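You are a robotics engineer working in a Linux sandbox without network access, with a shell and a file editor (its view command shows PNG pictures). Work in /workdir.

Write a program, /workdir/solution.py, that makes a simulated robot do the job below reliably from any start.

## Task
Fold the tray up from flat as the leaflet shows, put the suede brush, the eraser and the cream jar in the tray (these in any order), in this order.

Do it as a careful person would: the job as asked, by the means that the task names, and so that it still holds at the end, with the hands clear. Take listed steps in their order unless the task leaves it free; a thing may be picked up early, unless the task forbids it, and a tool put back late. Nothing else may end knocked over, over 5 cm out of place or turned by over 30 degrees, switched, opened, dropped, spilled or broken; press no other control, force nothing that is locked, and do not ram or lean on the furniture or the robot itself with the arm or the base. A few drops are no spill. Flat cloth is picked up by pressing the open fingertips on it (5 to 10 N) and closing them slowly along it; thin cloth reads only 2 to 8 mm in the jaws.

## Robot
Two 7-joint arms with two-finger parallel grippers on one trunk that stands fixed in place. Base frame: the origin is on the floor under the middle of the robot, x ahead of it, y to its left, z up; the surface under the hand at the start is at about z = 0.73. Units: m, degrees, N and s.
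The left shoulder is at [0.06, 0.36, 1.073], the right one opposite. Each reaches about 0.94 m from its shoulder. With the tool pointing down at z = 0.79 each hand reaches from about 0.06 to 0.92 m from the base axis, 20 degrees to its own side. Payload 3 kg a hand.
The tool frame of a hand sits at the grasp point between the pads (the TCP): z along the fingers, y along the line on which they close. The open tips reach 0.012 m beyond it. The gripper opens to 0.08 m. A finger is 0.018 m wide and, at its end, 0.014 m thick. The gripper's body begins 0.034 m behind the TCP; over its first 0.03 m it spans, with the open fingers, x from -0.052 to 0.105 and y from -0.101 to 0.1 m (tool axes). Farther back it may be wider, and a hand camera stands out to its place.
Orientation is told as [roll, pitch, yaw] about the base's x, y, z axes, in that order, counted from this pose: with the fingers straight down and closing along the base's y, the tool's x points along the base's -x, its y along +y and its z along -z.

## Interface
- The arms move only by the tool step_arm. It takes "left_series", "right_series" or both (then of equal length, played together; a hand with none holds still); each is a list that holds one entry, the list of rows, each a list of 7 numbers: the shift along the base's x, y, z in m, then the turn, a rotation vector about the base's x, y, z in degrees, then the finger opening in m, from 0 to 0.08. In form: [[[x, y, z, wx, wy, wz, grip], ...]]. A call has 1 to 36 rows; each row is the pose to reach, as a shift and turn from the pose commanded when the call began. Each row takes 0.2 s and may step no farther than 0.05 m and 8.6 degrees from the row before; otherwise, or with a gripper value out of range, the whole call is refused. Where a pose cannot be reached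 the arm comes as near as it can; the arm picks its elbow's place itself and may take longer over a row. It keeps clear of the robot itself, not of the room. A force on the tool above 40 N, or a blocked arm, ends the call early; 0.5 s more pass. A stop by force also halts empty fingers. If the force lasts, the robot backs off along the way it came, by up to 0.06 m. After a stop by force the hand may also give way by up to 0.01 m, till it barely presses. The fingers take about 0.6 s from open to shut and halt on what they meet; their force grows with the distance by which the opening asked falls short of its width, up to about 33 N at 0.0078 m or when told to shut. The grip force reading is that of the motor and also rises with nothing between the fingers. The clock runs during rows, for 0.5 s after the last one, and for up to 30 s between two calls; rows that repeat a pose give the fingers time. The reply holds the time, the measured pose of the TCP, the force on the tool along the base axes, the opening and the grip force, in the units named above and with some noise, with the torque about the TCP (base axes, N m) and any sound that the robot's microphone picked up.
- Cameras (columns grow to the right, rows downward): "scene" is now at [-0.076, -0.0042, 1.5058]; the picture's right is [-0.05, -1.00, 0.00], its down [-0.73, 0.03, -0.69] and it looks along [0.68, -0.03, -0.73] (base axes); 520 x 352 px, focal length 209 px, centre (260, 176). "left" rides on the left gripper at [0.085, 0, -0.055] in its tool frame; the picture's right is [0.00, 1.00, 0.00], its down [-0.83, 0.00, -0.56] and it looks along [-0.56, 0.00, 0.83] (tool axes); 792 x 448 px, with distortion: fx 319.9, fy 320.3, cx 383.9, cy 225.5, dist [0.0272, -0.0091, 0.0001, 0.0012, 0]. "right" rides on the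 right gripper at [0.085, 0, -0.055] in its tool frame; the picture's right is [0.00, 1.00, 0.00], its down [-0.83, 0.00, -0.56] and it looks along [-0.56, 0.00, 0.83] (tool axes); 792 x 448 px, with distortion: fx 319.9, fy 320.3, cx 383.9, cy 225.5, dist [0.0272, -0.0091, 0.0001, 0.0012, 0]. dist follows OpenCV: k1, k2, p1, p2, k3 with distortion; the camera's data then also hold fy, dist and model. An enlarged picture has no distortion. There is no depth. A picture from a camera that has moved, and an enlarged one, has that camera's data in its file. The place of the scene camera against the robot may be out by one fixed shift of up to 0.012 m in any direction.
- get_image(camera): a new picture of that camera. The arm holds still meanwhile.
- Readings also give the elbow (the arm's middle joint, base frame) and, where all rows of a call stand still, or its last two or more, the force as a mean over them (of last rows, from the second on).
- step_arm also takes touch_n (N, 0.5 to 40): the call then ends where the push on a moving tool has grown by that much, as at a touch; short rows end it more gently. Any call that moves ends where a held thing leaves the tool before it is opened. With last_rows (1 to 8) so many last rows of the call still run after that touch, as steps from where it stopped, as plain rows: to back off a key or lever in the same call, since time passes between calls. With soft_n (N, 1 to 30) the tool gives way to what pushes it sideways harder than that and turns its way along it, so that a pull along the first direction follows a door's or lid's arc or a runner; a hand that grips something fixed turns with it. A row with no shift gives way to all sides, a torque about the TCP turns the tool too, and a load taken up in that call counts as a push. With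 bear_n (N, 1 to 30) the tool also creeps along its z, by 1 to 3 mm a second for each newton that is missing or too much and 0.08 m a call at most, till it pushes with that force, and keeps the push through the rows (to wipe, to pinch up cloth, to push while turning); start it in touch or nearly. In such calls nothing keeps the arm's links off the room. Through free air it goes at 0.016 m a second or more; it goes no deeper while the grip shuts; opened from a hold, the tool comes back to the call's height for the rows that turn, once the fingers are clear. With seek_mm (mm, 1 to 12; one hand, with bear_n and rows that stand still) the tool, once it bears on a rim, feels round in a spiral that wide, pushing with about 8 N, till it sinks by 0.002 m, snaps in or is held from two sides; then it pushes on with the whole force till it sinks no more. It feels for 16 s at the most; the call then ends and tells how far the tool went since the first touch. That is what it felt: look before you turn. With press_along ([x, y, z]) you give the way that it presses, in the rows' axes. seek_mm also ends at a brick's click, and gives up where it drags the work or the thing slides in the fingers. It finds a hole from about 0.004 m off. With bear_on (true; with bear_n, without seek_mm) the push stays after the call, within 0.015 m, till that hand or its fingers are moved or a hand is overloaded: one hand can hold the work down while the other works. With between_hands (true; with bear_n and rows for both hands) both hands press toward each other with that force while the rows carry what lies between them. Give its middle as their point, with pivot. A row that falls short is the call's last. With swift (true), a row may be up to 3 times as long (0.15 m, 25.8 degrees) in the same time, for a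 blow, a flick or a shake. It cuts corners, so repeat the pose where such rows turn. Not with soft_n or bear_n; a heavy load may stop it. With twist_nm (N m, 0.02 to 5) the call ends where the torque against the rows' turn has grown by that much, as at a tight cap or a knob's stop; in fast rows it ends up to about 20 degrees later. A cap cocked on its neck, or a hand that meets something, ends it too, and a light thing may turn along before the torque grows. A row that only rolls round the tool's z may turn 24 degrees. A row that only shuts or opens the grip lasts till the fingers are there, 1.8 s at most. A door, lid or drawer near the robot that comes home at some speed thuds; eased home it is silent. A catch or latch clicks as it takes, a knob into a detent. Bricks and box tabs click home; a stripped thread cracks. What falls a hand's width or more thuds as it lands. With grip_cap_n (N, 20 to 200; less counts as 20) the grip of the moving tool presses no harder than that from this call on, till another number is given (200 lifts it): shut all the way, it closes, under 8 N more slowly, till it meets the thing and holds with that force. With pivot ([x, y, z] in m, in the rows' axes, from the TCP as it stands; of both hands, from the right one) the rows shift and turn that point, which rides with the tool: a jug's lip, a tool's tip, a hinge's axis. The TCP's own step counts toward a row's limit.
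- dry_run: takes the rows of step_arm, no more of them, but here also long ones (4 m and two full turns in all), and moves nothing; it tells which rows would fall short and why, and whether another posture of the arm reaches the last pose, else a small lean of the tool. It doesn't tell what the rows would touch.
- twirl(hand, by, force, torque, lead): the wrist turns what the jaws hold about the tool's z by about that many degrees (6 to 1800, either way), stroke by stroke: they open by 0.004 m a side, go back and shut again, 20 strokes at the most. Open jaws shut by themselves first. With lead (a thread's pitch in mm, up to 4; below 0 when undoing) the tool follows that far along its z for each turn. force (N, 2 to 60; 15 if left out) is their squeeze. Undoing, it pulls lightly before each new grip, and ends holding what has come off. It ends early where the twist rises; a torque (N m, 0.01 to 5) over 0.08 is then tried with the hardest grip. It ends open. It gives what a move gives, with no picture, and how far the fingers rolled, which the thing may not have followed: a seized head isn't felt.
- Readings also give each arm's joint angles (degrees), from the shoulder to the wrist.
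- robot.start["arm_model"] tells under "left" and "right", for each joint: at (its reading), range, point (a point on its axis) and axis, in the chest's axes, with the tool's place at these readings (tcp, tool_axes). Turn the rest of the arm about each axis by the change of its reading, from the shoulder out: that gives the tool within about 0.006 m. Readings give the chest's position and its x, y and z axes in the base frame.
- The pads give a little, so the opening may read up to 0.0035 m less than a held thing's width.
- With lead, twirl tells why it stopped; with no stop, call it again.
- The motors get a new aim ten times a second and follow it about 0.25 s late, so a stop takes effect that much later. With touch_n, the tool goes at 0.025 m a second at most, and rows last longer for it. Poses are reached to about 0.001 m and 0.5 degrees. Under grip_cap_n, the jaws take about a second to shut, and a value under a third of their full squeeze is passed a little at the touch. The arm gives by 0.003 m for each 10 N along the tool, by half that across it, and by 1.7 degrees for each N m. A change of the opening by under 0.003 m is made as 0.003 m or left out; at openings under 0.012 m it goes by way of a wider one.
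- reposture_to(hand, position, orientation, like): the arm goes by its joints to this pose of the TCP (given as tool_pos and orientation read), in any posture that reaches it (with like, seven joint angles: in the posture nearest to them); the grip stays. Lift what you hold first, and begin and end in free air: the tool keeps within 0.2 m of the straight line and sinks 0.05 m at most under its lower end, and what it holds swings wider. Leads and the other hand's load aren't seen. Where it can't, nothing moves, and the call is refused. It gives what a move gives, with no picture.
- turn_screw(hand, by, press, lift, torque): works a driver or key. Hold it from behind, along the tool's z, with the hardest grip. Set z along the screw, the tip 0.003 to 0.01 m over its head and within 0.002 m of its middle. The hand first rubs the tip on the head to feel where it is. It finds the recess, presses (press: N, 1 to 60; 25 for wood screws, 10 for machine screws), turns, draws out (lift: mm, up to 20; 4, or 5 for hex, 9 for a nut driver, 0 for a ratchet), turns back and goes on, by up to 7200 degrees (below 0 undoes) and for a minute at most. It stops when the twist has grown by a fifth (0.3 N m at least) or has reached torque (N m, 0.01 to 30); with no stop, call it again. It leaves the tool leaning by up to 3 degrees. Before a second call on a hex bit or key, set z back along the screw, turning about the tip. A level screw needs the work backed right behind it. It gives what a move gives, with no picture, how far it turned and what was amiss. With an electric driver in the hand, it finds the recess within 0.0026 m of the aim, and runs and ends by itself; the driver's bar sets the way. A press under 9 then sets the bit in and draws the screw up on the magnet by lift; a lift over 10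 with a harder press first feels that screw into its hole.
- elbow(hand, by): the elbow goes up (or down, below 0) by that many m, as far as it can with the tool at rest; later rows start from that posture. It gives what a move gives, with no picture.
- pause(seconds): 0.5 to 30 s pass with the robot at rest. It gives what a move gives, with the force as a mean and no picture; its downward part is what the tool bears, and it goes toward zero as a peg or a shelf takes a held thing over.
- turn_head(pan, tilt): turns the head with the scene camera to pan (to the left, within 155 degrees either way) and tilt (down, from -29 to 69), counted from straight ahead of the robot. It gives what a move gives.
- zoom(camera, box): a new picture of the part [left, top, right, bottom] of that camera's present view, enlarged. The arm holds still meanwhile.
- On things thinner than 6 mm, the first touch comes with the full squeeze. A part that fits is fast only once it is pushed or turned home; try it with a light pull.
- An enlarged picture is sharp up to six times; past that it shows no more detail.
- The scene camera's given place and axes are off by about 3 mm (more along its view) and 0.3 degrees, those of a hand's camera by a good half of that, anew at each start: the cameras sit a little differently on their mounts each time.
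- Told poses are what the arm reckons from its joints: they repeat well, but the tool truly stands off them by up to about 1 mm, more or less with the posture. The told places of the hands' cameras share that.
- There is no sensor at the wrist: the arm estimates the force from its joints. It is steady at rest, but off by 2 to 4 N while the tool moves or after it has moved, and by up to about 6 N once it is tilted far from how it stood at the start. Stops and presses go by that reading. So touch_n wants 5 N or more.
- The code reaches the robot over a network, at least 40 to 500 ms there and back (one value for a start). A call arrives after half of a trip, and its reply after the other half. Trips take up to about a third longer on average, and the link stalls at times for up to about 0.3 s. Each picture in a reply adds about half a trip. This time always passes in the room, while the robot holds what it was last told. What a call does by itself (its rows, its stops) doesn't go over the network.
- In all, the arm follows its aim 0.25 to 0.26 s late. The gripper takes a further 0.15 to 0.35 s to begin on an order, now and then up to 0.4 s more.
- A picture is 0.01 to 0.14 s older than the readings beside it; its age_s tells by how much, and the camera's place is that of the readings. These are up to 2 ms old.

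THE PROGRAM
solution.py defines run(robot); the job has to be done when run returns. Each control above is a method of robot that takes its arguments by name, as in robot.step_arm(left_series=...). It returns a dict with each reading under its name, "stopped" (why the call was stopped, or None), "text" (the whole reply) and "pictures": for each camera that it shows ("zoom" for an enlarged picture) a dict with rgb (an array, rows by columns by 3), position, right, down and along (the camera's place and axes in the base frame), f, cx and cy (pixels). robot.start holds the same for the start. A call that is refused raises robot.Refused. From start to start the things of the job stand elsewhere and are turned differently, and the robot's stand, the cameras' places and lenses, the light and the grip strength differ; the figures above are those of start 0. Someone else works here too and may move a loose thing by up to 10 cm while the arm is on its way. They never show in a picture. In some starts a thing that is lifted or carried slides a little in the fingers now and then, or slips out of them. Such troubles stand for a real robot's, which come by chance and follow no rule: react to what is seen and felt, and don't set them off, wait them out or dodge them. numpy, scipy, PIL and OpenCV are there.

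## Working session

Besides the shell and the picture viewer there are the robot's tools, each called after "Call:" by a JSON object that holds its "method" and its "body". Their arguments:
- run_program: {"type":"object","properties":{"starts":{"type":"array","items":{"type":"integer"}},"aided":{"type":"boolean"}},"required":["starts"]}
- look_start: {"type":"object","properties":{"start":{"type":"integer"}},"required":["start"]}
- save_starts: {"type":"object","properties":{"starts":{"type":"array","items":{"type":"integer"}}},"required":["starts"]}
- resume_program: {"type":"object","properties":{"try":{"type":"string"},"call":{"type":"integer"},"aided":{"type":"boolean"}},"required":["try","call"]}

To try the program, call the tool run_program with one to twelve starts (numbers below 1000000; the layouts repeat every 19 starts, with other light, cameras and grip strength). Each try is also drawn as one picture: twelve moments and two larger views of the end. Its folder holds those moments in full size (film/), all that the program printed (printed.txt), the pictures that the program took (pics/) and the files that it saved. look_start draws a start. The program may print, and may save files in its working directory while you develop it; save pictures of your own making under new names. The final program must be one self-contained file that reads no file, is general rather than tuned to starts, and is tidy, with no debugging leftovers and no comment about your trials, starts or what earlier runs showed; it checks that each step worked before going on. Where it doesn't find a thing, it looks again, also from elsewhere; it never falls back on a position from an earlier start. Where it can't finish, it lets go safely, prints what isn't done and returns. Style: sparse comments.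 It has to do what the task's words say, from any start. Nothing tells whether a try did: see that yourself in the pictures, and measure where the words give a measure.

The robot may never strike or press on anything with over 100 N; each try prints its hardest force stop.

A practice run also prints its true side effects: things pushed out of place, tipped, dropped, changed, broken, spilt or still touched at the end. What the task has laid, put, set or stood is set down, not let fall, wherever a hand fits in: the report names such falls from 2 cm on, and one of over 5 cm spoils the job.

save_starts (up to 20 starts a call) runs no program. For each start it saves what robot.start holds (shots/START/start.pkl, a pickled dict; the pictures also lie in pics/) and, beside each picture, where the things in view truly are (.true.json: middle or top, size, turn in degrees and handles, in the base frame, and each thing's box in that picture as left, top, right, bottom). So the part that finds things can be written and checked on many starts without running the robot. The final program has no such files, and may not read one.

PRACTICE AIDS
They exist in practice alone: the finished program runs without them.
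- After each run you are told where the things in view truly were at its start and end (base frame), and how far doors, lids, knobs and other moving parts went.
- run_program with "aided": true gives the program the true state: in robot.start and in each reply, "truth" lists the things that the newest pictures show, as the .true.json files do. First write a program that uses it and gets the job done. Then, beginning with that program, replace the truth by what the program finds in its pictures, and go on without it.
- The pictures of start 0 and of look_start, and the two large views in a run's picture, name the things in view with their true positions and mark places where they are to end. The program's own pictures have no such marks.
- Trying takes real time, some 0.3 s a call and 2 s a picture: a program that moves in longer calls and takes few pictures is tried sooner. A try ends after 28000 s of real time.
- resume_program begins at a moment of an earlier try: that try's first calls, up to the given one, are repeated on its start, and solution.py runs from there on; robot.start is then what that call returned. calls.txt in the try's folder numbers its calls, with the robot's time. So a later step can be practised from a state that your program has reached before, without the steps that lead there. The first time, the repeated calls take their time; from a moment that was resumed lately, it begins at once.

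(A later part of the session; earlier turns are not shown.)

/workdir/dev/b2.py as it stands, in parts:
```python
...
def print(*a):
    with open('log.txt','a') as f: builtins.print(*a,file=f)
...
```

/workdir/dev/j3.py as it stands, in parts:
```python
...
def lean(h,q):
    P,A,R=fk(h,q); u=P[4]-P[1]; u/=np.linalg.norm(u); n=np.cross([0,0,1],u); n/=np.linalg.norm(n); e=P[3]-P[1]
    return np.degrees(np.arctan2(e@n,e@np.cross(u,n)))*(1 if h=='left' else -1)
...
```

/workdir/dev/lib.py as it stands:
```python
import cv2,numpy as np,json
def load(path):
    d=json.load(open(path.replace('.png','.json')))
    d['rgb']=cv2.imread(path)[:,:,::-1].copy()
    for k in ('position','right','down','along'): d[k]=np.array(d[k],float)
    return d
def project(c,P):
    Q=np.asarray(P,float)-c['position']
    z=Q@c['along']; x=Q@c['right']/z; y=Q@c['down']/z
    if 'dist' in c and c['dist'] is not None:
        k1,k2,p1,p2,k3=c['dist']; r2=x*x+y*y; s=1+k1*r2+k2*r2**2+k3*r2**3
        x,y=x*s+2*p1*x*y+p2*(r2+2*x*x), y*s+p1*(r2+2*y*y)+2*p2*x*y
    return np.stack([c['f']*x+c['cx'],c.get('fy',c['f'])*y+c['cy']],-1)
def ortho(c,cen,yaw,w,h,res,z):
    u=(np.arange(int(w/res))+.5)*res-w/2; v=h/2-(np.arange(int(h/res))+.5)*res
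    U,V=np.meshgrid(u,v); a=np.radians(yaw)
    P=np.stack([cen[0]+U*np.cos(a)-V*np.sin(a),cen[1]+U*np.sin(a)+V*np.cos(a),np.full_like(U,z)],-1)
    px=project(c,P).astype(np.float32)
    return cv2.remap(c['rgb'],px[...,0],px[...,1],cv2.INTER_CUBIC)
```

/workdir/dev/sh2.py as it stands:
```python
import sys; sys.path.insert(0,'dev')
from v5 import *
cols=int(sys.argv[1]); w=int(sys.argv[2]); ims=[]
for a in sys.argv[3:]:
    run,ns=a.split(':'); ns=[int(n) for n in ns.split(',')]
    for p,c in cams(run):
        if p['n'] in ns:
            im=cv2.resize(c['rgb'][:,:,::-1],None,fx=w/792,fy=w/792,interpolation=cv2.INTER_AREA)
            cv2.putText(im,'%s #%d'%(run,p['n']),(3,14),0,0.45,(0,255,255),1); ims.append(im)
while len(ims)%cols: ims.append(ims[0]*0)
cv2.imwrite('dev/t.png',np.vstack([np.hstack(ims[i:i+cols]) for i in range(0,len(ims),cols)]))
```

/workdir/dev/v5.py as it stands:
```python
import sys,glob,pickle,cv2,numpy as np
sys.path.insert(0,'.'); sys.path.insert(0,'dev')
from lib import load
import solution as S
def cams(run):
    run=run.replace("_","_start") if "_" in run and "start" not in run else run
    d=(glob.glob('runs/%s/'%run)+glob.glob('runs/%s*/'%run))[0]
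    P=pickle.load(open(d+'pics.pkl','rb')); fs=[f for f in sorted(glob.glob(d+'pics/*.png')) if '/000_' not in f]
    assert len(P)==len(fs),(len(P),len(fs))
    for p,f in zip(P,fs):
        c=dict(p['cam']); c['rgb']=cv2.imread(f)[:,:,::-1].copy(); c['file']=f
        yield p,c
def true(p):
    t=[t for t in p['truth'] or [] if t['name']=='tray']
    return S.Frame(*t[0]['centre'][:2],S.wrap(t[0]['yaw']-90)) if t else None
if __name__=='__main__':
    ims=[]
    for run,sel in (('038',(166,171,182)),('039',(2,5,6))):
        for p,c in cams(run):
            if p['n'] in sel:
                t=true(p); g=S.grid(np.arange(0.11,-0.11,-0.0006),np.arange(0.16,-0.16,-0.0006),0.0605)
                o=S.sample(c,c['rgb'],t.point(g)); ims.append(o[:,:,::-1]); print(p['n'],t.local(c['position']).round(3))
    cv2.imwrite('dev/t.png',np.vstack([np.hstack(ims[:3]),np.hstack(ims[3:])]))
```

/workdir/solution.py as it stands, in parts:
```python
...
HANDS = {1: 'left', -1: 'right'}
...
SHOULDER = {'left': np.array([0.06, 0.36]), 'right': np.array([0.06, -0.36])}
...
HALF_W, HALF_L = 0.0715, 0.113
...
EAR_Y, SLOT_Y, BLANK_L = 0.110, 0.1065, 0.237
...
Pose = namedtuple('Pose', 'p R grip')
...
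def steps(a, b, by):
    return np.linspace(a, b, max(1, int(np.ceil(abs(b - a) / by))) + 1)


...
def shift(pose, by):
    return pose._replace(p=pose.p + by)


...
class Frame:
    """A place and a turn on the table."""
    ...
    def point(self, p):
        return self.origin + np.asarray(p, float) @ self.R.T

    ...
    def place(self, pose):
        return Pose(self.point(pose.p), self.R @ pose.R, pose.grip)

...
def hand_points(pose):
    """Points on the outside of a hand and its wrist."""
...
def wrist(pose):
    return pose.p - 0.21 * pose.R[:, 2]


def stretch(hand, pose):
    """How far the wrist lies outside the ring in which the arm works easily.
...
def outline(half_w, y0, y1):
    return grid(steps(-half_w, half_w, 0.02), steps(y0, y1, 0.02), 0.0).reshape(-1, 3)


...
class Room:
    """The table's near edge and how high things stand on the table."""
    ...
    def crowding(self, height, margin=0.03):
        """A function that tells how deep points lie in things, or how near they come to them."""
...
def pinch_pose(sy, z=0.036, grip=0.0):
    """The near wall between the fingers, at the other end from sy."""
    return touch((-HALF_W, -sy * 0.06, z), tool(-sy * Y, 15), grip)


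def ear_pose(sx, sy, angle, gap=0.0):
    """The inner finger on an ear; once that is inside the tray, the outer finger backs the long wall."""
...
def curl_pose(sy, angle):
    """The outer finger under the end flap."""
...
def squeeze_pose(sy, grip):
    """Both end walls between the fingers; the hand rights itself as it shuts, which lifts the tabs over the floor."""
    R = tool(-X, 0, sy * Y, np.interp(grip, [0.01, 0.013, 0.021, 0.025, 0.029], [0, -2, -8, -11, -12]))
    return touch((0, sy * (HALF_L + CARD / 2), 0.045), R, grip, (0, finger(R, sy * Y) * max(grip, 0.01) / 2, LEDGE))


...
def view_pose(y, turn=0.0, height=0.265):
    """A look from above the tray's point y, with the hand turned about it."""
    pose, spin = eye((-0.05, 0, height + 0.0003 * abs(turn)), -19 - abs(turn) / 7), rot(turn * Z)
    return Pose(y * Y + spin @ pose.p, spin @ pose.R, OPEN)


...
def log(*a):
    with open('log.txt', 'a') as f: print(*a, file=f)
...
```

View /workdir/runs/050_start35/film.png

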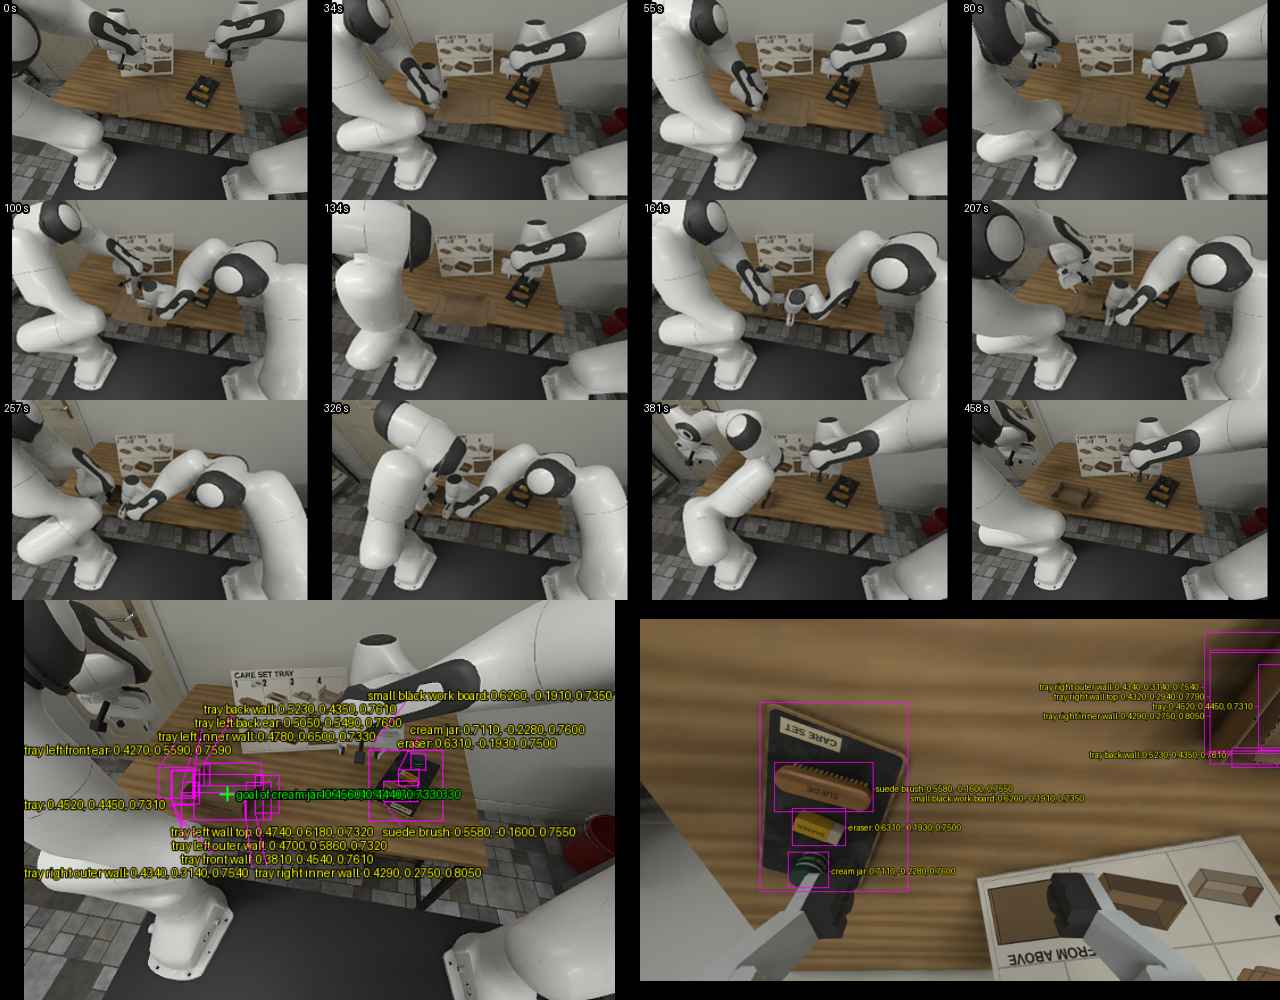

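```bash
cd /workdir && grep -n -E "==|elbow|reposture" runs/050_start35/log.txt | head -30 | cut -c1-120; cat dev/j1.py; python3 dev/j1.py 050_35 112 152 | cut -c1-200
```

```text
1:#0 t=0 == survey ()
6:#6 t=4 == prepare ()
8:  #8 reposture_to left [-43. -11.  19. 143.   5.  47. -28.]
23:  #21 reposture_to left [-44. -12.  20. 144.   5.  47. -28.]
51:#42 t=77 == long_wall (1,)
53:  #44 reposture_to left [-43. -12.  20. 144.   6.  47. -27.]
81:  #68 reposture_to left [-44. -12.  20. 144.   5.  47. -28.]
86:#70 t=138 == long_wall (-1,)
111:  #94 reposture_to right [  8.  -5.  24. 137.   3.  48.  30.]
116:#96 t=199 == ears (1,)
146:#120 t=263 == ears (-1,)
150:  #124 reposture_to left [-56.  -1.  20. 132.   0.  48. -36.]
151:  #125 reposture_to right [ 28.   5.  13. 125.  -2.  50.  42.]
175:  #146 elbow left [-113.  -37.  113.  156.   80.   49. -173.]
177:  #148 elbow left [-113.  -37.  113.  156.   80.   49. -173.]
179:  #150 elbow left [-113.  -37.  113.  156.   80.   49. -173.]
185:#152 t=336 == end_wall (-1,)
190:  #155 elbow left [-113.  -37.  113.  156.   80.   49. -173.]
192:  #157 elbow left [-113.  -37.  113.  156.   80.   49. -173.]
194:  #159 elbow left [-113.  -37.  113.  156.   80.   49. -173.]
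204:  #168 elbow left [-112.  -39.  111.  156.   82.   52. -173.]
206:  #170 elbow left [-110.  -42.  110.  156.   84.   55. -174.]
208:  #172 elbow left [-108.  -45.  109.  156.   85.   58. -174.]
213:  #176 elbow left [-107.  -49.  108.  156.   87.   61. -174.]
215:  #178 elbow left [-107.  -49.  108.  156.   87.   61. -174.]
217:  #180 elbow left [-107.  -49.  108.  156.   87.   61. -174.]
223:  #186 reposture_to left [-54.  -1.  18. 132.   0.  49. -36.]
224:  #187 reposture_to right [ 30.   5.  11. 125.  -1.  50.  43.]
225:#187 t=386 == end_wall (-1,)
227:  #189 reposture_to right [ 30.   5.  11. 125.  -1.  50.  42.]
import pickle,sys,numpy as np
np.set_printoptions(precision=3,suppress=True,linewidth=200)
d='runs/'+sys.argv[1].replace('_','_start'); a,b=map(int,sys.argv[2:4])
for n,step,J in pickle.load(open(d+'/joints.pkl','rb')):
    if a<=n<=b:
        print(n,*['%s q%s p%s e%s'%(h[0],np.round(J[h][0]).astype(int),np.round(J[h][1],2),np.round(J[h][4],2)) for h in J])
112 l q[ -55   32   36  135  -19   26 -105] p[0.53 0.46 0.78] e[0.23 0.52 1.31] r q[ 50  50  15  96 -17  22  -6] p[0.36 0.29 0.78] e[ 0.23 -0.12  1.22]
113 l q[ -76   13   39  166    0   12 -137] p[0.32 0.51 0.78] e[0.14 0.48 1.37] r q[ 50  50  15  96 -17  22  -6] p[0.36 0.29 0.78] e[ 0.23 -0.12  1.22]
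114 l q[ -63   18   36  159   -3   14 -124] p[0.39 0.47 0.78] e[0.18 0.48 1.35] r q[ 51  50  15  96 -17  22  -6] p[0.36 0.29 0.78] e[ 0.23 -0.12  1.22]
115 l q[ -60   18   37  160   -2   12 -120] p[0.4  0.45 0.78] e[0.18 0.47 1.35] r q[ 51  50  15  96 -17  22  -6] p[0.36 0.29 0.78] e[ 0.23 -0.12  1.22]
116 l q[ -60   17   38  161   -2   11 -120] p[0.39 0.44 0.78] e[0.18 0.47 1.36] r q[ 51  50  15  96 -17  22  -6] p[0.36 0.29 0.78] e[ 0.23 -0.12  1.22]
117 l q[ -60   17   38  161   -2   11 -120] p[0.39 0.44 0.78] e[0.18 0.47 1.36] r q[ 51  50  15  96 -17  22  -6] p[0.36 0.29 0.78] e[ 0.23 -0.12  1.22]
118 l q[ -64   18   36  158   -4   15 -125] p[0.39 0.49 0.78] e[0.17 0.48 1.35] r q[ 51  50  15  96 -17  21  -6] p[0.36 0.29 0.78] e[ 0.23 -0.12  1.22]
119 l q[-108  -31   94  136   32   72  -17] p[0.46 0.43 0.92] e[0.19 0.23 1.34] r q[ 51  50  15  96 -17  22  -6] p[0.36 0.29 0.78] e[ 0.23 -0.12  1.22]
121 l q[-107  -30   94  136   32   72  -17] p[0.46 0.43 0.92] e[0.19 0.23 1.34] r q[ 51  50  15  96 -17  21  -6] p[0.36 0.29 0.77] e[ 0.23 -0.12  1.21]
122 l q[-107  -30   94  136   32   72  -17] p[0.46 0.43 0.92] e[0.19 0.23 1.34] r q[ 48  39  19 100 -14  30  -7] p[0.36 0.29 0.87] e[ 0.21 -0.15  1.27]
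123 l q[-124  -16   86  132   21   51  -52] p[0.47 0.66 0.99] e[0.18 0.34 1.38] r q[ 37   5   4 125  -1  50  42] p[ 0.47 -0.    0.99] e[ 0.14 -0.29  1.38]
124 l q[-56  -1  20 132   0  48 -36] p[0.47 0.66 0.99] e[0.12 0.41 1.39] r q[ 37   5   4 125  -1  50  42] p[0.47 0.   0.99] e[ 0.14 -0.29  1.38]
125 l q[-56  -1  20 132   0  48 -37] p[0.47 0.66 0.99] e[0.12 0.4  1.39] r q[ 28   5  13 125  -2  50  42] p[ 0.47 -0.    0.99] e[ 0.15 -0.29  1.38]
126 l q[ -26  -10   13  164   28   36 -138] p[0.38 0.42 0.87] e[0.09 0.35 1.4 ] r q[41 36 17 95 21 44 95] p[0.43 0.25 0.92] e[ 0.23 -0.18  1.28]
128 l q[-114  -35  113  156   79   48 -173] p[0.38 0.41 0.78] e[0.21 0.2  1.31] r q[41 36 17 95 21 44 95] p[0.43 0.25 0.92] e[ 0.23 -0.18  1.28]
129 l q[-114  -35  113  156   80   48 -173] p[0.38 0.41 0.78] e[0.21 0.2  1.31] r q[41 36 17 95 21 44 95] p[0.43 0.25 0.92] e[ 0.23 -0.18  1.28]
130 l q[-115  -34  114  156   79   47 -172] p[0.38 0.41 0.78] e[0.21 0.21 1.32] r q[41 36 17 95 21 44 95] p[0.43 0.25 0.92] e[ 0.23 -0.18  1.28]
131 l q[-115  -34  114  156   79   47 -172] p[0.38 0.41 0.78] e[0.21 0.21 1.32] r q[36 40 23 89 12 53 87] p[0.43 0.25 0.92] e[ 0.25 -0.18  1.27]
133 l q[-115  -34  114  156   79   47 -172] p[0.38 0.41 0.78] e[0.21 0.21 1.32] r q[ 22  54  27  92 -27  31 -20] p[0.55 0.16 0.78] e[ 0.32 -0.21  1.2 ]
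134 l q[-115  -34  114  156   79   47 -173] p[0.38 0.41 0.78] e[0.21 0.21 1.32] r q[ 28  53  26  95 -29  29 -12] p[0.48 0.2  0.78] e[ 0.3  -0.19  1.21]
135 l q[-115  -34  114  156   79   47 -173] p[0.38 0.42 0.78] e[0.21 0.21 1.32] r q[ 31  55  26  90 -29  31 -10] p[0.48 0.23 0.78] e[ 0.3  -0.17  1.19]
136 l q[-115  -34  114  156   79   47 -172] p[0.38 0.42 0.78] e[0.21 0.21 1.32] r q[ 32  56  26  86 -28  33 -11] p[0.49 0.24 0.78] e[ 0.3  -0.17  1.18]
137 l q[-115  -34  114  156   79   47 -172] p[0.38 0.42 0.78] e[0.21 0.21 1.32] r q[ 32  56  26  86 -28  33 -11] p[0.49 0.24 0.78] e[ 0.3  -0.17  1.18]
138 l q[-115  -34  114  156   79   47 -173] p[0.38 0.42 0.78] e[0.21 0.21 1.32] r q[ 27  51  26  97 -29  28 -12] p[0.49 0.19 0.78] e[ 0.3  -0.19  1.21]
139 l q[-115  -34  114  156   79   47 -173] p[0.38 0.41 0.78] e[0.21 0.21 1.32] r q[ 44  40  22 118 -38  17  16] p[0.27 0.21 0.78] e[ 0.23 -0.16  1.27]
140 l q[-115  -34  114  156   79   47 -172] p[0.38 0.41 0.78] e[0.22 0.2  1.31] r q[ 38  46  25 107 -34  22   5] p[0.35 0.23 0.78] e[ 0.26 -0.16  1.24]
141 l q[-115  -34  114  156   79   47 -172] p[0.38 0.41 0.78] e[0.22 0.2  1.31] r q[ 38  49  25 101 -33  26   3] p[0.36 0.25 0.78] e[ 0.26 -0.15  1.22]
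142 l q[-115  -34  114  156   79   47 -173] p[0.38 0.41 0.78] e[0.21 0.21 1.31] r q[ 40  50  25  99 -33  27   4] p[0.36 0.26 0.78] e[ 0.26 -0.15  1.22]
143 l q[-115  -34  114  156   79   47 -173] p[0.38 0.42 0.78] e[0.21 0.21 1.31] r q[ 40  50  25  99 -33  27   4] p[0.36 0.26 0.78] e[ 0.26 -0.15  1.22]
144 l q[-115  -34  114  156   79   47 -173] p[0.38 0.42 0.78] e[0.21 0.21 1.31] r q[ 38  44  24 111 -35  20   6] p[0.35 0.22 0.78] e[ 0.26 -0.17  1.25]
145 l q[-115  -34  114  156   79   47 -173] p[0.38 0.42 0.78] e[0.21 0.21 1.31] r q[34 37 28 97 -4 48 48] p[0.39 0.23 0.9 ] e[ 0.24 -0.19  1.28]
146 l q[-113  -37  113  156   80   49 -173] p[0.38 0.41 0.78] e[0.21 0.19 1.31] r q[34 37 28 97 -4 48 48] p[0.39 0.23 0.9 ] e[ 0.24 -0.19  1.28]
147 l q[-113  -37  113  156   80   49 -173] p[0.38 0.41 0.78] e[0.22 0.19 1.31] r q[34 37 28 97 -4 48 48] p[0.39 0.23 0.9 ] e[ 0.24 -0.19  1.28]
148 l q[-113  -37  113  156   80   49 -173] p[0.38 0.41 0.78] e[0.22 0.19 1.31] r q[34 37 28 97 -4 48 48] p[0.39 0.23 0.9 ] e[ 0.24 -0.19  1.28]
149 l q[-113  -37  113  156   80   49 -173] p[0.38 0.41 0.78] e[0.22 0.19 1.31] r q[34 37 28 97 -4 48 48] p[0.39 0.23 0.9 ] e[ 0.24 -0.19  1.28]
150 l q[-113  -37  113  156   80   49 -173] p[0.38 0.41 0.78] e[0.22 0.19 1.31] r q[34 37 28 97 -4 48 48] p[0.39 0.23 0.9 ] e[ 0.24 -0.19  1.28]
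151 l q[-113  -37  113  156   80   49 -173] p[0.38 0.41 0.78] e[0.22 0.19 1.31] r q[34 37 28 97 -4 48 48] p[0.39 0.23 0.9 ] e[ 0.24 -0.19  1.28]
```

```bash
cd /workdir && cat dev/j3.py; python3 dev/j3.py 050 | cut -c1-220
```

```text
import sys; sys.path.insert(0,'dev')
from fk import *
def lean(h,q):
    P,A,R=fk(h,q); u=P[4]-P[1]; u/=np.linalg.norm(u); n=np.cross([0,0,1],u); n/=np.linalg.norm(n); e=P[3]-P[1]
    return np.degrees(np.arctan2(e@n,e@np.cross(u,n)))*(1 if h=='left' else -1)
if __name__=='__main__':
  for d in sorted(glob.glob('runs/%s_*/'%sys.argv[1])):
    J=pickle.load(open(d+'joints.pkl','rb')); lim=[int(n) for n in re.findall(r'#(\d+) \w+ hand out of reach.*meet the other',open(d+'log.txt').read())]
    out=[]
    for st in (('long_wall',1),('long_wall',-1),('ears',1),('ears',-1),('end_wall',-1),('end_wall',1)):
        K=[(n,j) for n,s,j in J if s==st]
        if not K: continue
        low=[(n,j) for n,j in K if max(j['left'][1][2],j['right'][1][2])<0.82]
        if not low: continue
        j=low[len(low)//3][1]; q0=K[0][1]['left'][0]
        out.append('%s%+d %s L%d R%d%s'%(st[0][:2],st[1],'(%d,%d,%d)>'%tuple(q0[:3]) if st==('long_wall',-1) else '',lean('left',j['left'][0]),lean('right',j['right'][0]),' LIM' if any(n in lim for n,_ in K) else ''))
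    print(d[5:-1].replace('start',''),'y%.2f'%j['left'][1][1],' | '.join(out))
050_101 y0.30 lo+1  L32 R8 | lo-1 (-41,-14,22)> L11 R9 | ea+1  L26 R12 | ea-1  L9 R20 | en-1  L9 R14 | en+1  L-2 R15
050_102 y0.36 lo+1  L23 R-1 | lo-1 (-41,-6,10)> L6 R24 | ea+1  L22 R18 | ea-1  L7 R24 LIM | en-1  L15 R-2 | en+1  L-3 R11
050_103 y0.26 lo+1  L26 R7 | lo-1 (-40,-13,21)> L9 R29 | ea+1  L31 R4 | ea-1  L7 R11 LIM | en-1  L15 R-11 | en+1  L-2 R10
050_104 y0.32 lo+1  L29 R4 | lo-1 (-44,-11,20)> L10 R6 | ea+1  L25 R15 | ea-1  L8 R22 | en-1  L8 R20 | en+1  L-3 R16
050_105 y0.34 lo+1  L23 R8 | lo-1 (-43,-11,19)> L8 R9 | ea+1  L24 R10 | ea-1  L6 R14 LIM | en-1  L14 R-10 | en+1  L-4 R13
050_106 y0.33 lo+1  L34 R5 | lo-1 (-44,-11,20)> L11 R9 | ea+1  L30 R16 | ea-1  L9 R19 | en-1  L10 R5 | en+1  L4 R14
050_13 y0.40 lo+1  L23 R7 | lo-1 (-44,-2,10)> L5 R29 | ea+1  L18 R25 | ea-1  L9 R26 LIM | en-1  L16 R0 | en+1  L-3 R10
050_19 y0.31 lo+1  L27 R1 | lo-1 (-43,-8,15)> L9 R28 | ea+1  L26 R22 | ea-1  L13 R25 | en-1  L13 R-1 | en+1  L2 R16
050_22 y0.40 lo+1  L22 R10 | lo-1 (-37,-16,24)> L8 R5 | ea+1  L25 R6 | ea-1  L6 R15 LIM | en-1  L15 R-8 | en+1  L-3 R12
050_35 y0.42 lo+1  L17 R8 | lo-1 (-42,-11,18)> L6 R8 | ea+1  L17 R11 | ea-1  L-31 R21 LIM | en-1  L-33 R15 LIM
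050_4 y0.38 lo+1  L17 R9 | lo-1 (-42,-11,18)> L6 R9 | ea+1  L24 R9 | ea-1  L6 R11 LIM | en-1  L15 R-12 | en+1  L-3 R3
050_56 y0.37 lo+1  L22 R7 | lo-1 (-55,-2,20)> L11 R22 | ea+1  L26 R23 | ea-1  L12 R17 LIM | en-1  L18 R-6 | en+1  L0 R5
```

```bash
cd /workdir && cat dev/fk.py; python3 - <<'EOF'
import sys; sys.path.insert(0,'dev')
import pickle,glob,numpy as np
st=pickle.load(open(glob.glob('shots/*/start.pkl')[0],'rb'))
for j in st['arm_model']['left']['joints'] if 'joints' in st['arm_model']['left'] else st['arm_model']['left'].items(): print(j)
EOF
cat > dev/j4.py <<'EOF'
import sys; sys.path.insert(0,'dev')
from j3 import *
import solution as S
from scipy.spatial.transform import Rotation
for d in sorted(glob.glob('runs/%s_*/'%sys.argv[1])):
    J=pickle.load(open(d+'joints.pkl','rb')); prev=None; out=[]
    for n,s,j in J:
        q,p,o=j['left'][:3]; R=Rotation.from_euler('xyz',o,degrees=True).as_matrix()@S.DOWN
        r=np.linalg.norm(S.wrist(S.Pose(np.array(p),R,0))[:2]-S.SHOULDER['left'])
        L=lean('left',q)
        if prev and abs(L-prev[0])>22 and L<-10: out.append('#%d %s L%d>%d q4 %d>%d q6 %d>%d q7 %d>%d r%.2f>%.2f'%(n,s[0][:5]+str(s[1:]),prev[0],L,prev[1][3],q[3],prev[1][5],q[5],prev[1][6],q[6],prev[2],r))
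        prev=(L,q,r)
    K=[(j['left'][0][3],n,s) for n,s,j in J]
    print(d[5:-1],'maxq4',max(K)); [print('    ',o) for o in out]
EOF
python3 dev/j4.py 050; python3 dev/j4.py 047
```

```text
import pickle,glob,re,numpy as np
from scipy.spatial.transform import Rotation as Ro
np.set_printoptions(precision=3,suppress=True,linewidth=200)
M=pickle.load(open(sorted(glob.glob('shots/*/start.pkl'))[0],'rb'))['arm_model']
def fk(h,q):
    m=M[h]; P=np.array(m['point']+[m['tcp']],float); A=np.array(m['axis'],float); R=np.array(m['tool_axes']).T
    for i in range(7):
        r=Ro.from_rotvec(A[i]/np.linalg.norm(A[i])*np.radians(q[i]-m['at'][i])).as_matrix()
        P[i+1:]=(P[i+1:]-P[i])@r.T+P[i]; A[i+1:]=A[i+1:]@r.T; R=r@R
    return P+[0,0,1.073],A,R
def seg(a,b,n=12): return np.linspace(a,b,n)
def parts(h,q):
    P,A,R=fk(h,q)
    return dict(up=seg(P[1],P[3]),fore=seg(P[3],P[4]),w=seg(P[4],P[6]),h=seg(P[6],P[7]-0.1*R[:,2]))
def dists(ql,qr):
    from scipy.spatial.distance import cdist
    L,R=parts('left',ql),parts('right',qr)
    return {(a,b):cdist(L[a],R[b]).min() for a in L for b in R}
if __name__=='__main__':
    for d in sorted(glob.glob('runs/04[57]_*/')):
        J={n:(s,j) for n,s,j in pickle.load(open(d+'joints.pkl','rb'))}
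        lim=[int(n) for n in re.findall(r'#(\d+) \w+ hand out of reach.*meet the other',open(d+'log.txt').read())]
        for n in lim[:3]:
            s,j=J[n]; D=dists(j['left'][0],j['right'][0])
            print(d[5:-1],n,s,'LIMIT',*['%s-%s %.3f'%(*k,v) for k,v in sorted(D.items(),key=lambda kv:kv[1])[:4]])
('at', [11.17, -4.36, 4.98, 133.71, 0.48, 50.66, 15.8])
('range', [[-164.0, 164.0], [-99.0, 99.0], [-164.0, 164.0], [6.0, 174.0], [-164.0, 164.0], [-33.0, 179.0], [-209.0, 119.0]])
('point', [[0.06, 0.36, 0.0], [0.06, 0.36, 0.0], [0.0364, 0.3647, 0.3151], [0.1154, 0.3418, 0.3213], [0.4512, 0.2459, 0.1416], [0.4512, 0.2459, 0.1416], [0.5359, 0.2219, 0.0346]])
('axis', [[0.0, 0.0, -1.0], [0.1937, 0.9811, 0.0], [0.0746, -0.0147, -0.9971], [0.2779, 0.9606, 0.0066], [-0.7439, 0.2108, 0.6342], [0.2727, 0.9621, 0.0001], [0.0003, -0.0002, 1.0]])
('slides', [False, False, False, False, False, False, False])
('tcp', [0.5358, 0.2219, -0.0654])
('tool_axes', [[-1.0, 0.0005, 0.0003], [0.0005, 1.0, 0.0002], [-0.0003, 0.0002, -1.0]])
050_start101 maxq4 (164.2, 113, ('ears', 1))
     #19 prepa() L6>-16 q4 146>145 q6 29>49 q7 -77>-34 r0.45>0.43
     #123 ears(-1,) L14>-10 q4 124>145 q6 61>48 q7 38>-29 r0.55>0.43
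050_start102 maxq4 (162.6, 134, ('ears', 1))
     #209 end_w(1,) L-2>-27 q4 153>138 q6 31>54 q7 -117>-52 r0.41>0.47
050_start103 maxq4 (157.8, 113, ('ears', 1))
     #123 ears(-1,) L16>-12 q4 123>146 q6 65>48 q7 28>-27 r0.56>0.43
     #186 end_w(1,) L15>-10 q4 156>155 q6 5>35 q7 -96>-123 r0.38>0.38
     #187 end_w(1,) L-10>-36 q4 155>144 q6 35>58 q7 -123>-46 r0.38>0.43
050_start104 maxq4 (164.4, 129, ('ears', 1))
     #83 long_(1,) L23>-25 q4 134>142 q6 42>53 q7 -76>-46 r0.51>0.45
050_start105 maxq4 (164.6, 129, ('ears', 1))
     #83 long_(1,) L13>-27 q4 144>141 q6 38>54 q7 -85>-48 r0.46>0.45
     #135 ears(1,) L17>-17 q4 154>129 q6 14>68 q7 -94>1 r0.39>0.52
     #202 end_w(1,) L15>-16 q4 157>156 q6 8>42 q7 -104>-137 r0.38>0.38
050_start106 maxq4 (154.8, 130, ('ears', 1))
     #20 prepa() L12>-13 q4 139>143 q6 34>49 q7 -74>-36 r0.49>0.45
     #84 long_(1,) L29>-23 q4 124>142 q6 47>52 q7 -69>-45 r0.56>0.45
050_start13 maxq4 (166.3, 112, ('ears', 1))
     #66 long_(1,) L12>-12 q4 144>133 q6 42>49 q7 -96>-46 r0.46>0.50
050_start19 maxq4 (154.1, 130, ('ears', 1))
050_start22 maxq4 (163.2, 18, ('prepare',))
     #214 end_w(1,) L15>-11 q4 155>155 q6 13>40 q7 -109>-139 r0.39>0.39
050_start35 maxq4 (166.3, 200, ('end_wall', -1))
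     #119 ears(1,) L10>-30 q4 158>135 q6 14>72 q7 -124>-16 r0.38>0.49
     #128 ears(-1,) L-2>-32 q4 163>155 q6 35>47 q7 -137>-172 r0.35>0.35
050_start4 maxq4 (166.0, 19, ('prepare',))
     #118 ears(1,) L18>-15 q4 154>131 q6 16>67 q7 -98>0 r0.39>0.52
050_start56 maxq4 (164.2, 134, ('ears', 1))
     #211 end_w(1,) L10>-23 q4 146>137 q6 36>52 q7 -121>-50 r0.45>0.47
047_start10 maxq4 (163.6, 114, ('ears', 1))
047_start13 maxq4 (164.0, 146, ('ears', 1))
     #181 end_w(-1,) L5>-17 q4 154>150 q6 17>35 q7 -139>-163 r0.39>0.38
047_start19 maxq4 (140.9, 164, ('long_wall', -1))
047_start21 maxq4 (153.9, 100, ('ears', 1))
     #170 end_w(1,) L18>-25 q4 136>148 q6 27>53 q7 -74>-26 r0.50>0.41
047_start22 maxq4 (162.7, 112, ('ears', 1))
047_start24 maxq4 (162.3, 101, ('ears', 1))
047_start30 maxq4 (156.8, 151, ('ears', 1))
047_start34 maxq4 (154.1, 99, ('ears', 1))
047_start35 maxq4 (165.8, 141, ('end_wall', -1))
     #113 ears(-1,) L0>-30 q4 165>156 q6 33>45 q7 -134>-173 r0.35>0.34
     #206 end_w(1,) L0>-27 q4 145>148 q6 32>17 q7 -57>-61 r0.44>0.40
047_start39 maxq4 (159.8, 113, ('ears', 1))
     #72 long_(1,) L11>-22 q4 141>148 q6 34>51 q7 -76>-29 r0.48>0.41
047_start4 maxq4 (164.2, 16, ('prepare',))
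047_start56 maxq4 (145.1, 16, ('prepare',))
```

```bash
cd /workdir && grep -E "spot|reach|==" runs/047_start35/log.txt | cut -c1-150 | head -30
cat > dev/v16.py <<'EOF'
import sys; sys.path.insert(0,'dev')
from v5 import *
from solution import *
import re
spot=[x.cell_contents for x in Room.spot.__closure__ if getattr(x.cell_contents,'__name__','')=='spot'][0]
def plan(room,now,m):
    out=[]; closed=set()
    for st,sy in (('ears',1),('ears',-1),('end',-1),('end',1)):
        worker,holder=HANDS[sy],HANDS[-sy]
        poses=[ear_pose(sx,sy,a,0.012) for sx in (1,-1) for a in (-35,40,90)] if st=='ears' else [shift(curl_pose(sy,0),(0,sy*0.02,0.024)),curl_pose(sy,170),squeeze_pose(sy,0.029)]
        P={worker:poses+[view_pose(sy*0.09,sy*30),pinch_pose(-sy)],holder:[pinch_pose(sy)]}
        if m and not closed: P['left']=P['left']+[shift(pinch_pose(-1),-m*X)]*1
        ext=outline(HALF_W+0.01,*[s*(HALF_L if s in closed else BLANK_L) for s in (-1,1)])
        now=spot(room,now,steps(0.105,0.225,0.02),steps(-20,20,10),ext,P)
        r=np.linalg.norm(wrist(now.place(pinch_pose(-1)))[:2]-SHOULDER['left'])
        pts=np.vstack([ext]+[hand_points(p) for h in P for p in P[h]])
        out.append('(%.2f %.2f %3.0f) r%.3f s%.2f/%.2f d%.3f'%(*now.origin[:2],now.yaw,r,*[max(stretch(h,now.place(p)) for p in P[h]) for h in ('left','right')],room.crowding(room.height)(now.point(pts))))
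        if st=='end': closed.add(sy)
    return ' | '.join(out[:3])
for run in sys.argv[1:]:
    L=[]; 
    for p,c in cams(run):
        L.append(c)
        if len(L)==4: break
    room=Room(L); s=re.findall(r'spot \((.*?)\)',open('runs/'+run.replace('_','_start')+'/log.txt').read())[0]; now=Frame(*map(float,s.split()))
    for m in (0,0.04,0.06): print(run,m,plan(room,now,m))
EOF
python3 dev/v16.py 050_35 050_4 050_22 050_13 050_105
```

```text
#0 t=0 == survey ()
#6 t=4 == prepare ()
  spot (0.402 0.220 -0.1) edge (0.332 0.000 -0.1)
#35 t=61 == long_wall (1,)
  spot (0.402 0.220 -0.1) edge (0.332 0.000 -0.1)
#61 t=118 == long_wall (-1,)
  #81 right hand out of reach, approached as far as the arm can: row 3 (row 3: the arm would meet the other arm; short by 0.006 m and 0.0 degrees)
#84 t=173 == ears (1,)
  spot (0.437 0.340 -10.1) edge (0.332 0.000 -0.1)
#107 t=235 == ears (-1,)
  spot (0.437 0.340 -10.1) edge (0.332 0.000 -0.1)
  #130 right hand out of reach, approached as far as the arm can: row 13 (row 13: the arm would meet the other arm; short by 0.005 m and 6.0 degrees)
#131 t=301 == end_wall (-1,)
  spot (0.437 0.340 -10.1) edge (0.332 0.000 -0.1)
  #133 right hand out of reach, approached as far as the arm can: row 2 (row 2: the arm would meet the other arm; short by 0.007 m and 7.0 degrees)
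#140 t=320 == end_wall (-1,)
  spot (0.437 0.340 -10.1) edge (0.332 0.000 -0.1)
#181 t=404 == end_wall (1,)
  spot (0.437 0.340 -10.1) edge (0.332 0.000 -0.1)
#222 t=496 == fetch_tray ()
  spot (0.437 0.200 -10.1) edge (0.332 0.000 -0.1)
#228 t=512 == put ('suede brush',)
#228 t=512 == check ()
#230 t=515 == fetch_tray ()
#248 t=553 == check ()
#251 t=558 == put ('eraser',)
#251 t=558 == fetch_tray ()
#264 t=583 == check ()
#267 t=585 == put ('cream jar',)
#267 t=585 == fetch_tray ()
050_35 0 (0.44 0.34 -10) r0.345 s0.00/0.00 d0.000 | (0.44 0.34 -10) r0.345 s0.00/0.00 d0.000 | (0.44 0.34 -10) r0.345 s0.00/0.00 d0.000
050_35 0.04 (0.46 0.12 -20) r0.385 s0.00/0.00 d0.000 | (0.48 0.16 -20) r0.396 s0.00/0.00 d0.000 | (0.50 0.22 -10) r0.387 s0.00/0.00 d0.000
050_35 0.06 (0.50 0.40  -0) r0.398 s0.00/0.00 d0.000 | (0.48 0.38 -20) r0.420 s0.00/0.00 d0.000 | (0.48 0.32 -20) r0.402 s0.00/0.00 d0.000
050_4 0 (0.47 0.28 -10) r0.368 s0.00/0.00 d0.000 | (0.47 0.28 -10) r0.368 s0.00/0.00 d0.000 | (0.47 0.28 -10) r0.368 s0.00/0.00 d0.000
050_4 0.04 (0.51 0.28  -0) r0.385 s0.00/0.00 d0.000 | (0.51 0.28 -10) r0.408 s0.00/0.00 d0.000 | (0.51 0.28 -10) r0.408 s0.00/0.00 d0.000
050_4 0.06 (0.53 0.26  -0) r0.404 s0.00/0.00 d0.000 | (0.53 0.28 -10) r0.428 s0.00/0.00 d0.000 | (0.51 0.28 -10) r0.408 s0.00/0.00 d0.000
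050_22 0 (0.52 0.30  -0) r0.388 s0.00/0.00 d0.000 | (0.52 0.30 -20) r0.435 s0.00/0.00 d0.000 | (0.50 0.30 -20) r0.415 s0.00/0.00 d0.000
050_22 0.04 (0.52 0.30  -0) r0.388 s0.00/0.00 d0.000 | (0.52 0.30 -20) r0.435 s0.00/0.00 d0.000 | (0.50 0.30 -20) r0.415 s0.00/0.00 d0.000
050_22 0.06 (0.54 0.32  -0) r0.411 s0.00/0.00 d0.000 | (0.54 0.32 -20) r0.458 s0.00/0.00 d0.000 | (0.50 0.30 -20) r0.415 s0.00/0.00 d0.000
050_13 0 (0.48 0.34   0) r0.365 s0.00/0.00 d0.000 | (0.48 0.34 -10) r0.388 s0.00/0.00 d0.000 | (0.48 0.30 -10) r0.379 s0.00/0.00 d0.000
050_13 0.04 (0.48 0.32 -10) r0.383 s0.00/0.00 d0.000 | (0.48 0.32 -10) r0.383 s0.00/0.00 d0.000 | (0.48 0.30 -10) r0.379 s0.00/0.00 d0.000
050_13 0.06 (0.48 0.36 -10) r0.394 s0.00/0.00 d0.000 | (0.48 0.36 -20) r0.418 s0.00/0.00 d0.000 | (0.48 0.30 -20) r0.403 s0.00/0.00 d0.000
050_105 0 (0.49 0.24 -10) r0.376 s0.00/0.00 d0.000 | (0.49 0.24 -10) r0.376 s0.00/0.00 d0.000 | (0.49 0.24 -10) r0.376 s0.00/0.00 d0.000
050_105 0.04 (0.49 0.24 -10) r0.376 s0.00/0.00 d0.000 | (0.49 0.24 -10) r0.376 s0.00/0.00 d0.000 | (0.49 0.24 -10) r0.376 s0.00/0.00 d0.000
050_105 0.06 (0.49 0.22 -20) r0.399 s0.00/0.00 d0.000 | (0.49 0.22 -20) r0.399 s0.00/0.00 d0.000 | (0.49 0.24 -20) r0.399 s0.00/0.00 d0.000
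```

```bash
cd /workdir && sed -n 196,226p runs/050_start35/log.txt | cut -c1-200; python3 dev/j1.py 050_35 172 186 | cut -c1-200;  python3 dev/sh2.py 2 640 050_35:191,199,209,213
```

```text
    #160 r[ -30 -111  157] F[ 0 -1  3] w80 | bw=90 fw=90 lbe=89 lfe=90 rbe=88 rfe=89 (0.439 0.340 -10.0)
  #161 find r0.12 (0.440 0.342 -8.3) q0.039 err [1 2] 1.7 | bw=90 fw=90 lbe=89 lfe=90 rbe=88 rfe=89
    #162 r[   7 -207   23] F[ 0 -1  2] w69 | bw=90 fw=90 lbe=89 lfe=90 rbe=88 rfe=89 (0.439 0.340 -10.0)
    #163 l[-71  63  43] F[-2  0  0] w3 | bw=90 fw=90 lbe=89 lfe=90 low=6 rbe=88 rfe=89 (0.439 0.341 -10.0)
    #164 r[   7 -186   22] F[ 1 -1  2] w69 | bw=90 fw=90 lbe=89 lfe=90 low=6 rbe=88 rfe=89 (0.439 0.341 -10.0)
    #165 l[-71  59  36] F[-2  2  0] w3 | bw=90 fw=91 lbe=89 lfe=90 rbe=88 rfe=89 riw=3 row=8 rwt=4 (0.439 0.340 -10.0)
    #166 l[-71  59  36] F[-2  1  7] w3 | bw=90 fw=91 lbe=89 lfe=90 rbe=88 rfe=89 riw=3 row=8 rwt=4 (0.439 0.340 -10.0)
  #167 right hand out of reach, approached as far as the arm can: row 29 (row 29: the arm would meet the other arm; short by 0.006 m and 1.0 degrees)
  #168 elbow left [-112.  -39.  111.  156.   82.   52. -173.]
  #169 right hand out of reach, approached as far as the arm can: row 1 (row 1: the arm would meet the other arm; short by 0.005 m and 1.0 degrees)
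  #170 elbow left [-110.  -42.  110.  156.   84.   55. -174.]
  #171 right hand out of reach, approached as far as the arm can: row 1 (row 1: the arm would meet the other arm; short by 0.004 m and 1.0 degrees)
  #172 elbow left [-108.  -45.  109.  156.   85.   58. -174.]
  #173 right hand out of reach, approached as far as the arm can: row 1 (row 1: the arm would meet the other arm; short by 0.004 m and 1.0 degrees)
  #173 TROUBLE Trouble('a pose is out of reach') | bw=90 fw=90 lbe=89 lfe=90 rbe=90 rfe=90 riw=5 row=90 rwt=5
    #174 r[  3 -83 118] F[ 0 -5  1] w36 | bw=90 fw=90 lbe=89 lfe=90 rbe=90 rfe=90 riw=8 row=90 rwt=10 (0.440 0.341 -10.0)
  #175 right hand out of reach, approached as far as the arm can: row 1 (row 1: the arm would meet the other arm; short by 0.012 m and 0.0 degrees)
  #176 elbow left [-107.  -49.  108.  156.   87.   61. -174.]
  #177 right hand out of reach, approached as far as the arm can: row 1 (row 1: the arm would meet the other arm; short by 0.012 m and 0.0 degrees)
  #178 elbow left [-107.  -49.  108.  156.   87.   61. -174.]
  #179 right hand out of reach, approached as far as the arm can: row 1 (row 1: the arm would meet the other arm; short by 0.012 m and 0.0 degrees)
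  #180 elbow left [-107.  -49.  108.  156.   87.   61. -174.]
  #181 right hand out of reach, approached as far as the arm can: row 1 (row 1: the arm would meet the other arm; short by 0.012 m and 0.0 degrees)
    #182 l[-68 -42  36] F[-1  2 -2] w35 | bw=90 fw=90 lbe=88 lfe=90 rbe=88 rfe=89 row=51 (0.452 0.445 -7.0)
    #183 l[-68 -43 135] F[-1  1  0] w35 | bw=90 fw=90 lbe=88 lfe=90 rbe=88 rfe=89 row=51 (0.452 0.445 -7.0)
    #184 r[  -1 -187  146] F[ 0 -1  1] w35 | bw=90 fw=90 lbe=88 lfe=90 rbe=88 rfe=89 row=51 (0.452 0.445 -7.0)
    #185 l[ -8 218 250] F[-2  1 -1] w80 r[  73 -439  251] F[0 0 2] w80 | bw=90 fw=90 lbe=88 lfe=90 rbe=88 rfe=89 row=51 (0.452 0.445 -7.0)
  #186 reposture_to left [-54.  -1.  18. 132.   0.  49. -36.]
  #187 reposture_to right [ 30.   5.  11. 125.  -1.  50.  43.]
#187 t=386 == end_wall (-1,)
    #188 l[ -8 218 251] F[-1 -1 -3] w80 r[  72 -439  251] F[ 1 -1  1] w80 | bw=90 fw=90 lbe=88 lfe=90 rbe=88 rfe=89 row=51 (0.452 0.445 -7.0)
172 l q[-108  -45  109  156   85   58 -174] p[0.38 0.41 0.78] e[0.21 0.15 1.28] r q[ 44  39  15 105   4  16  60] p[0.43 0.25 0.86] e[ 0.23 -0.16  1.27]
173 l q[-108  -45  109  156   85   58 -174] p[0.38 0.41 0.78] e[0.21 0.15 1.28] r q[ 44  39  15 105   4  16  60] p[0.43 0.25 0.86] e[ 0.23 -0.16  1.27]
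174 l q[-108  -45  109  156   85   58 -174] p[0.38 0.41 0.78] e[0.21 0.15 1.28] r q[ 44  39  15 104   3  16  60] p[0.43 0.25 0.86] e[ 0.23 -0.16  1.27]
175 l q[-108  -45  109  156   85   58 -174] p[0.38 0.41 0.78] e[0.21 0.15 1.28] r q[ 44  39  15 104   3  16  60] p[0.43 0.25 0.86] e[ 0.23 -0.16  1.27]
176 l q[-107  -49  108  156   87   61 -174] p[0.38 0.41 0.78] e[0.21 0.14 1.26] r q[ 44  39  15 104   3  16  60] p[0.43 0.25 0.86] e[ 0.23 -0.16  1.27]
177 l q[-107  -49  108  156   87   61 -174] p[0.38 0.41 0.78] e[0.21 0.14 1.26] r q[ 44  39  15 104   3  16  60] p[0.43 0.25 0.86] e[ 0.23 -0.16  1.27]
178 l q[-107  -49  108  156   87   61 -174] p[0.38 0.41 0.78] e[0.21 0.14 1.26] r q[ 44  39  15 104   3  16  60] p[0.43 0.25 0.86] e[ 0.23 -0.16  1.27]
179 l q[-107  -49  108  156   87   61 -174] p[0.38 0.41 0.78] e[0.21 0.14 1.26] r q[ 44  39  15 104   3  16  60] p[0.43 0.25 0.86] e[ 0.23 -0.16  1.27]
180 l q[-107  -49  108  156   87   61 -174] p[0.38 0.41 0.78] e[0.21 0.14 1.26] r q[ 44  39  15 104   4  16  60] p[0.43 0.25 0.86] e[ 0.23 -0.16  1.27]
181 l q[-107  -49  108  156   87   61 -174] p[0.38 0.41 0.78] e[0.21 0.14 1.26] r q[ 44  39  15 104   3  16  60] p[0.43 0.25 0.86] e[ 0.23 -0.16  1.27]
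182 l q[-107  -49  108  156   87   61 -174] p[0.38 0.42 0.78] e[0.21 0.14 1.26] r q[ 44  39  15 104   4  16  60] p[0.43 0.26 0.86] e[ 0.23 -0.16  1.27]
183 l q[ -87  -48   81  160   69   69 -164] p[0.38 0.41 0.88] e[0.13 0.13 1.29] r q[ 44  39  15 104   4  16  60] p[0.43 0.26 0.86] e[ 0.23 -0.16  1.27]
184 l q[ -87  -48   81  159   69   69 -164] p[0.38 0.41 0.88] e[0.13 0.13 1.29] r q[ 44  36  16 105   4  19  60] p[0.43 0.25 0.89] e[ 0.22 -0.17  1.28]
185 l q[-132  -60   82  127   62   78  -78] p[0.47 0.66 0.99] e[0.3  0.22 1.24] r q[ 30   5  11 124  -1  50  43] p[0.47 0.   0.99] e[ 0.15 -0.29  1.38]
186 l q[-54  -1  18 132   0  49 -36] p[0.47 0.66 0.99] e[0.12 0.4  1.39] r q[ 30   5  11 125  -1  50  42] p[0.47 0.   0.99] e[ 0.15 -0.29  1.38]
```

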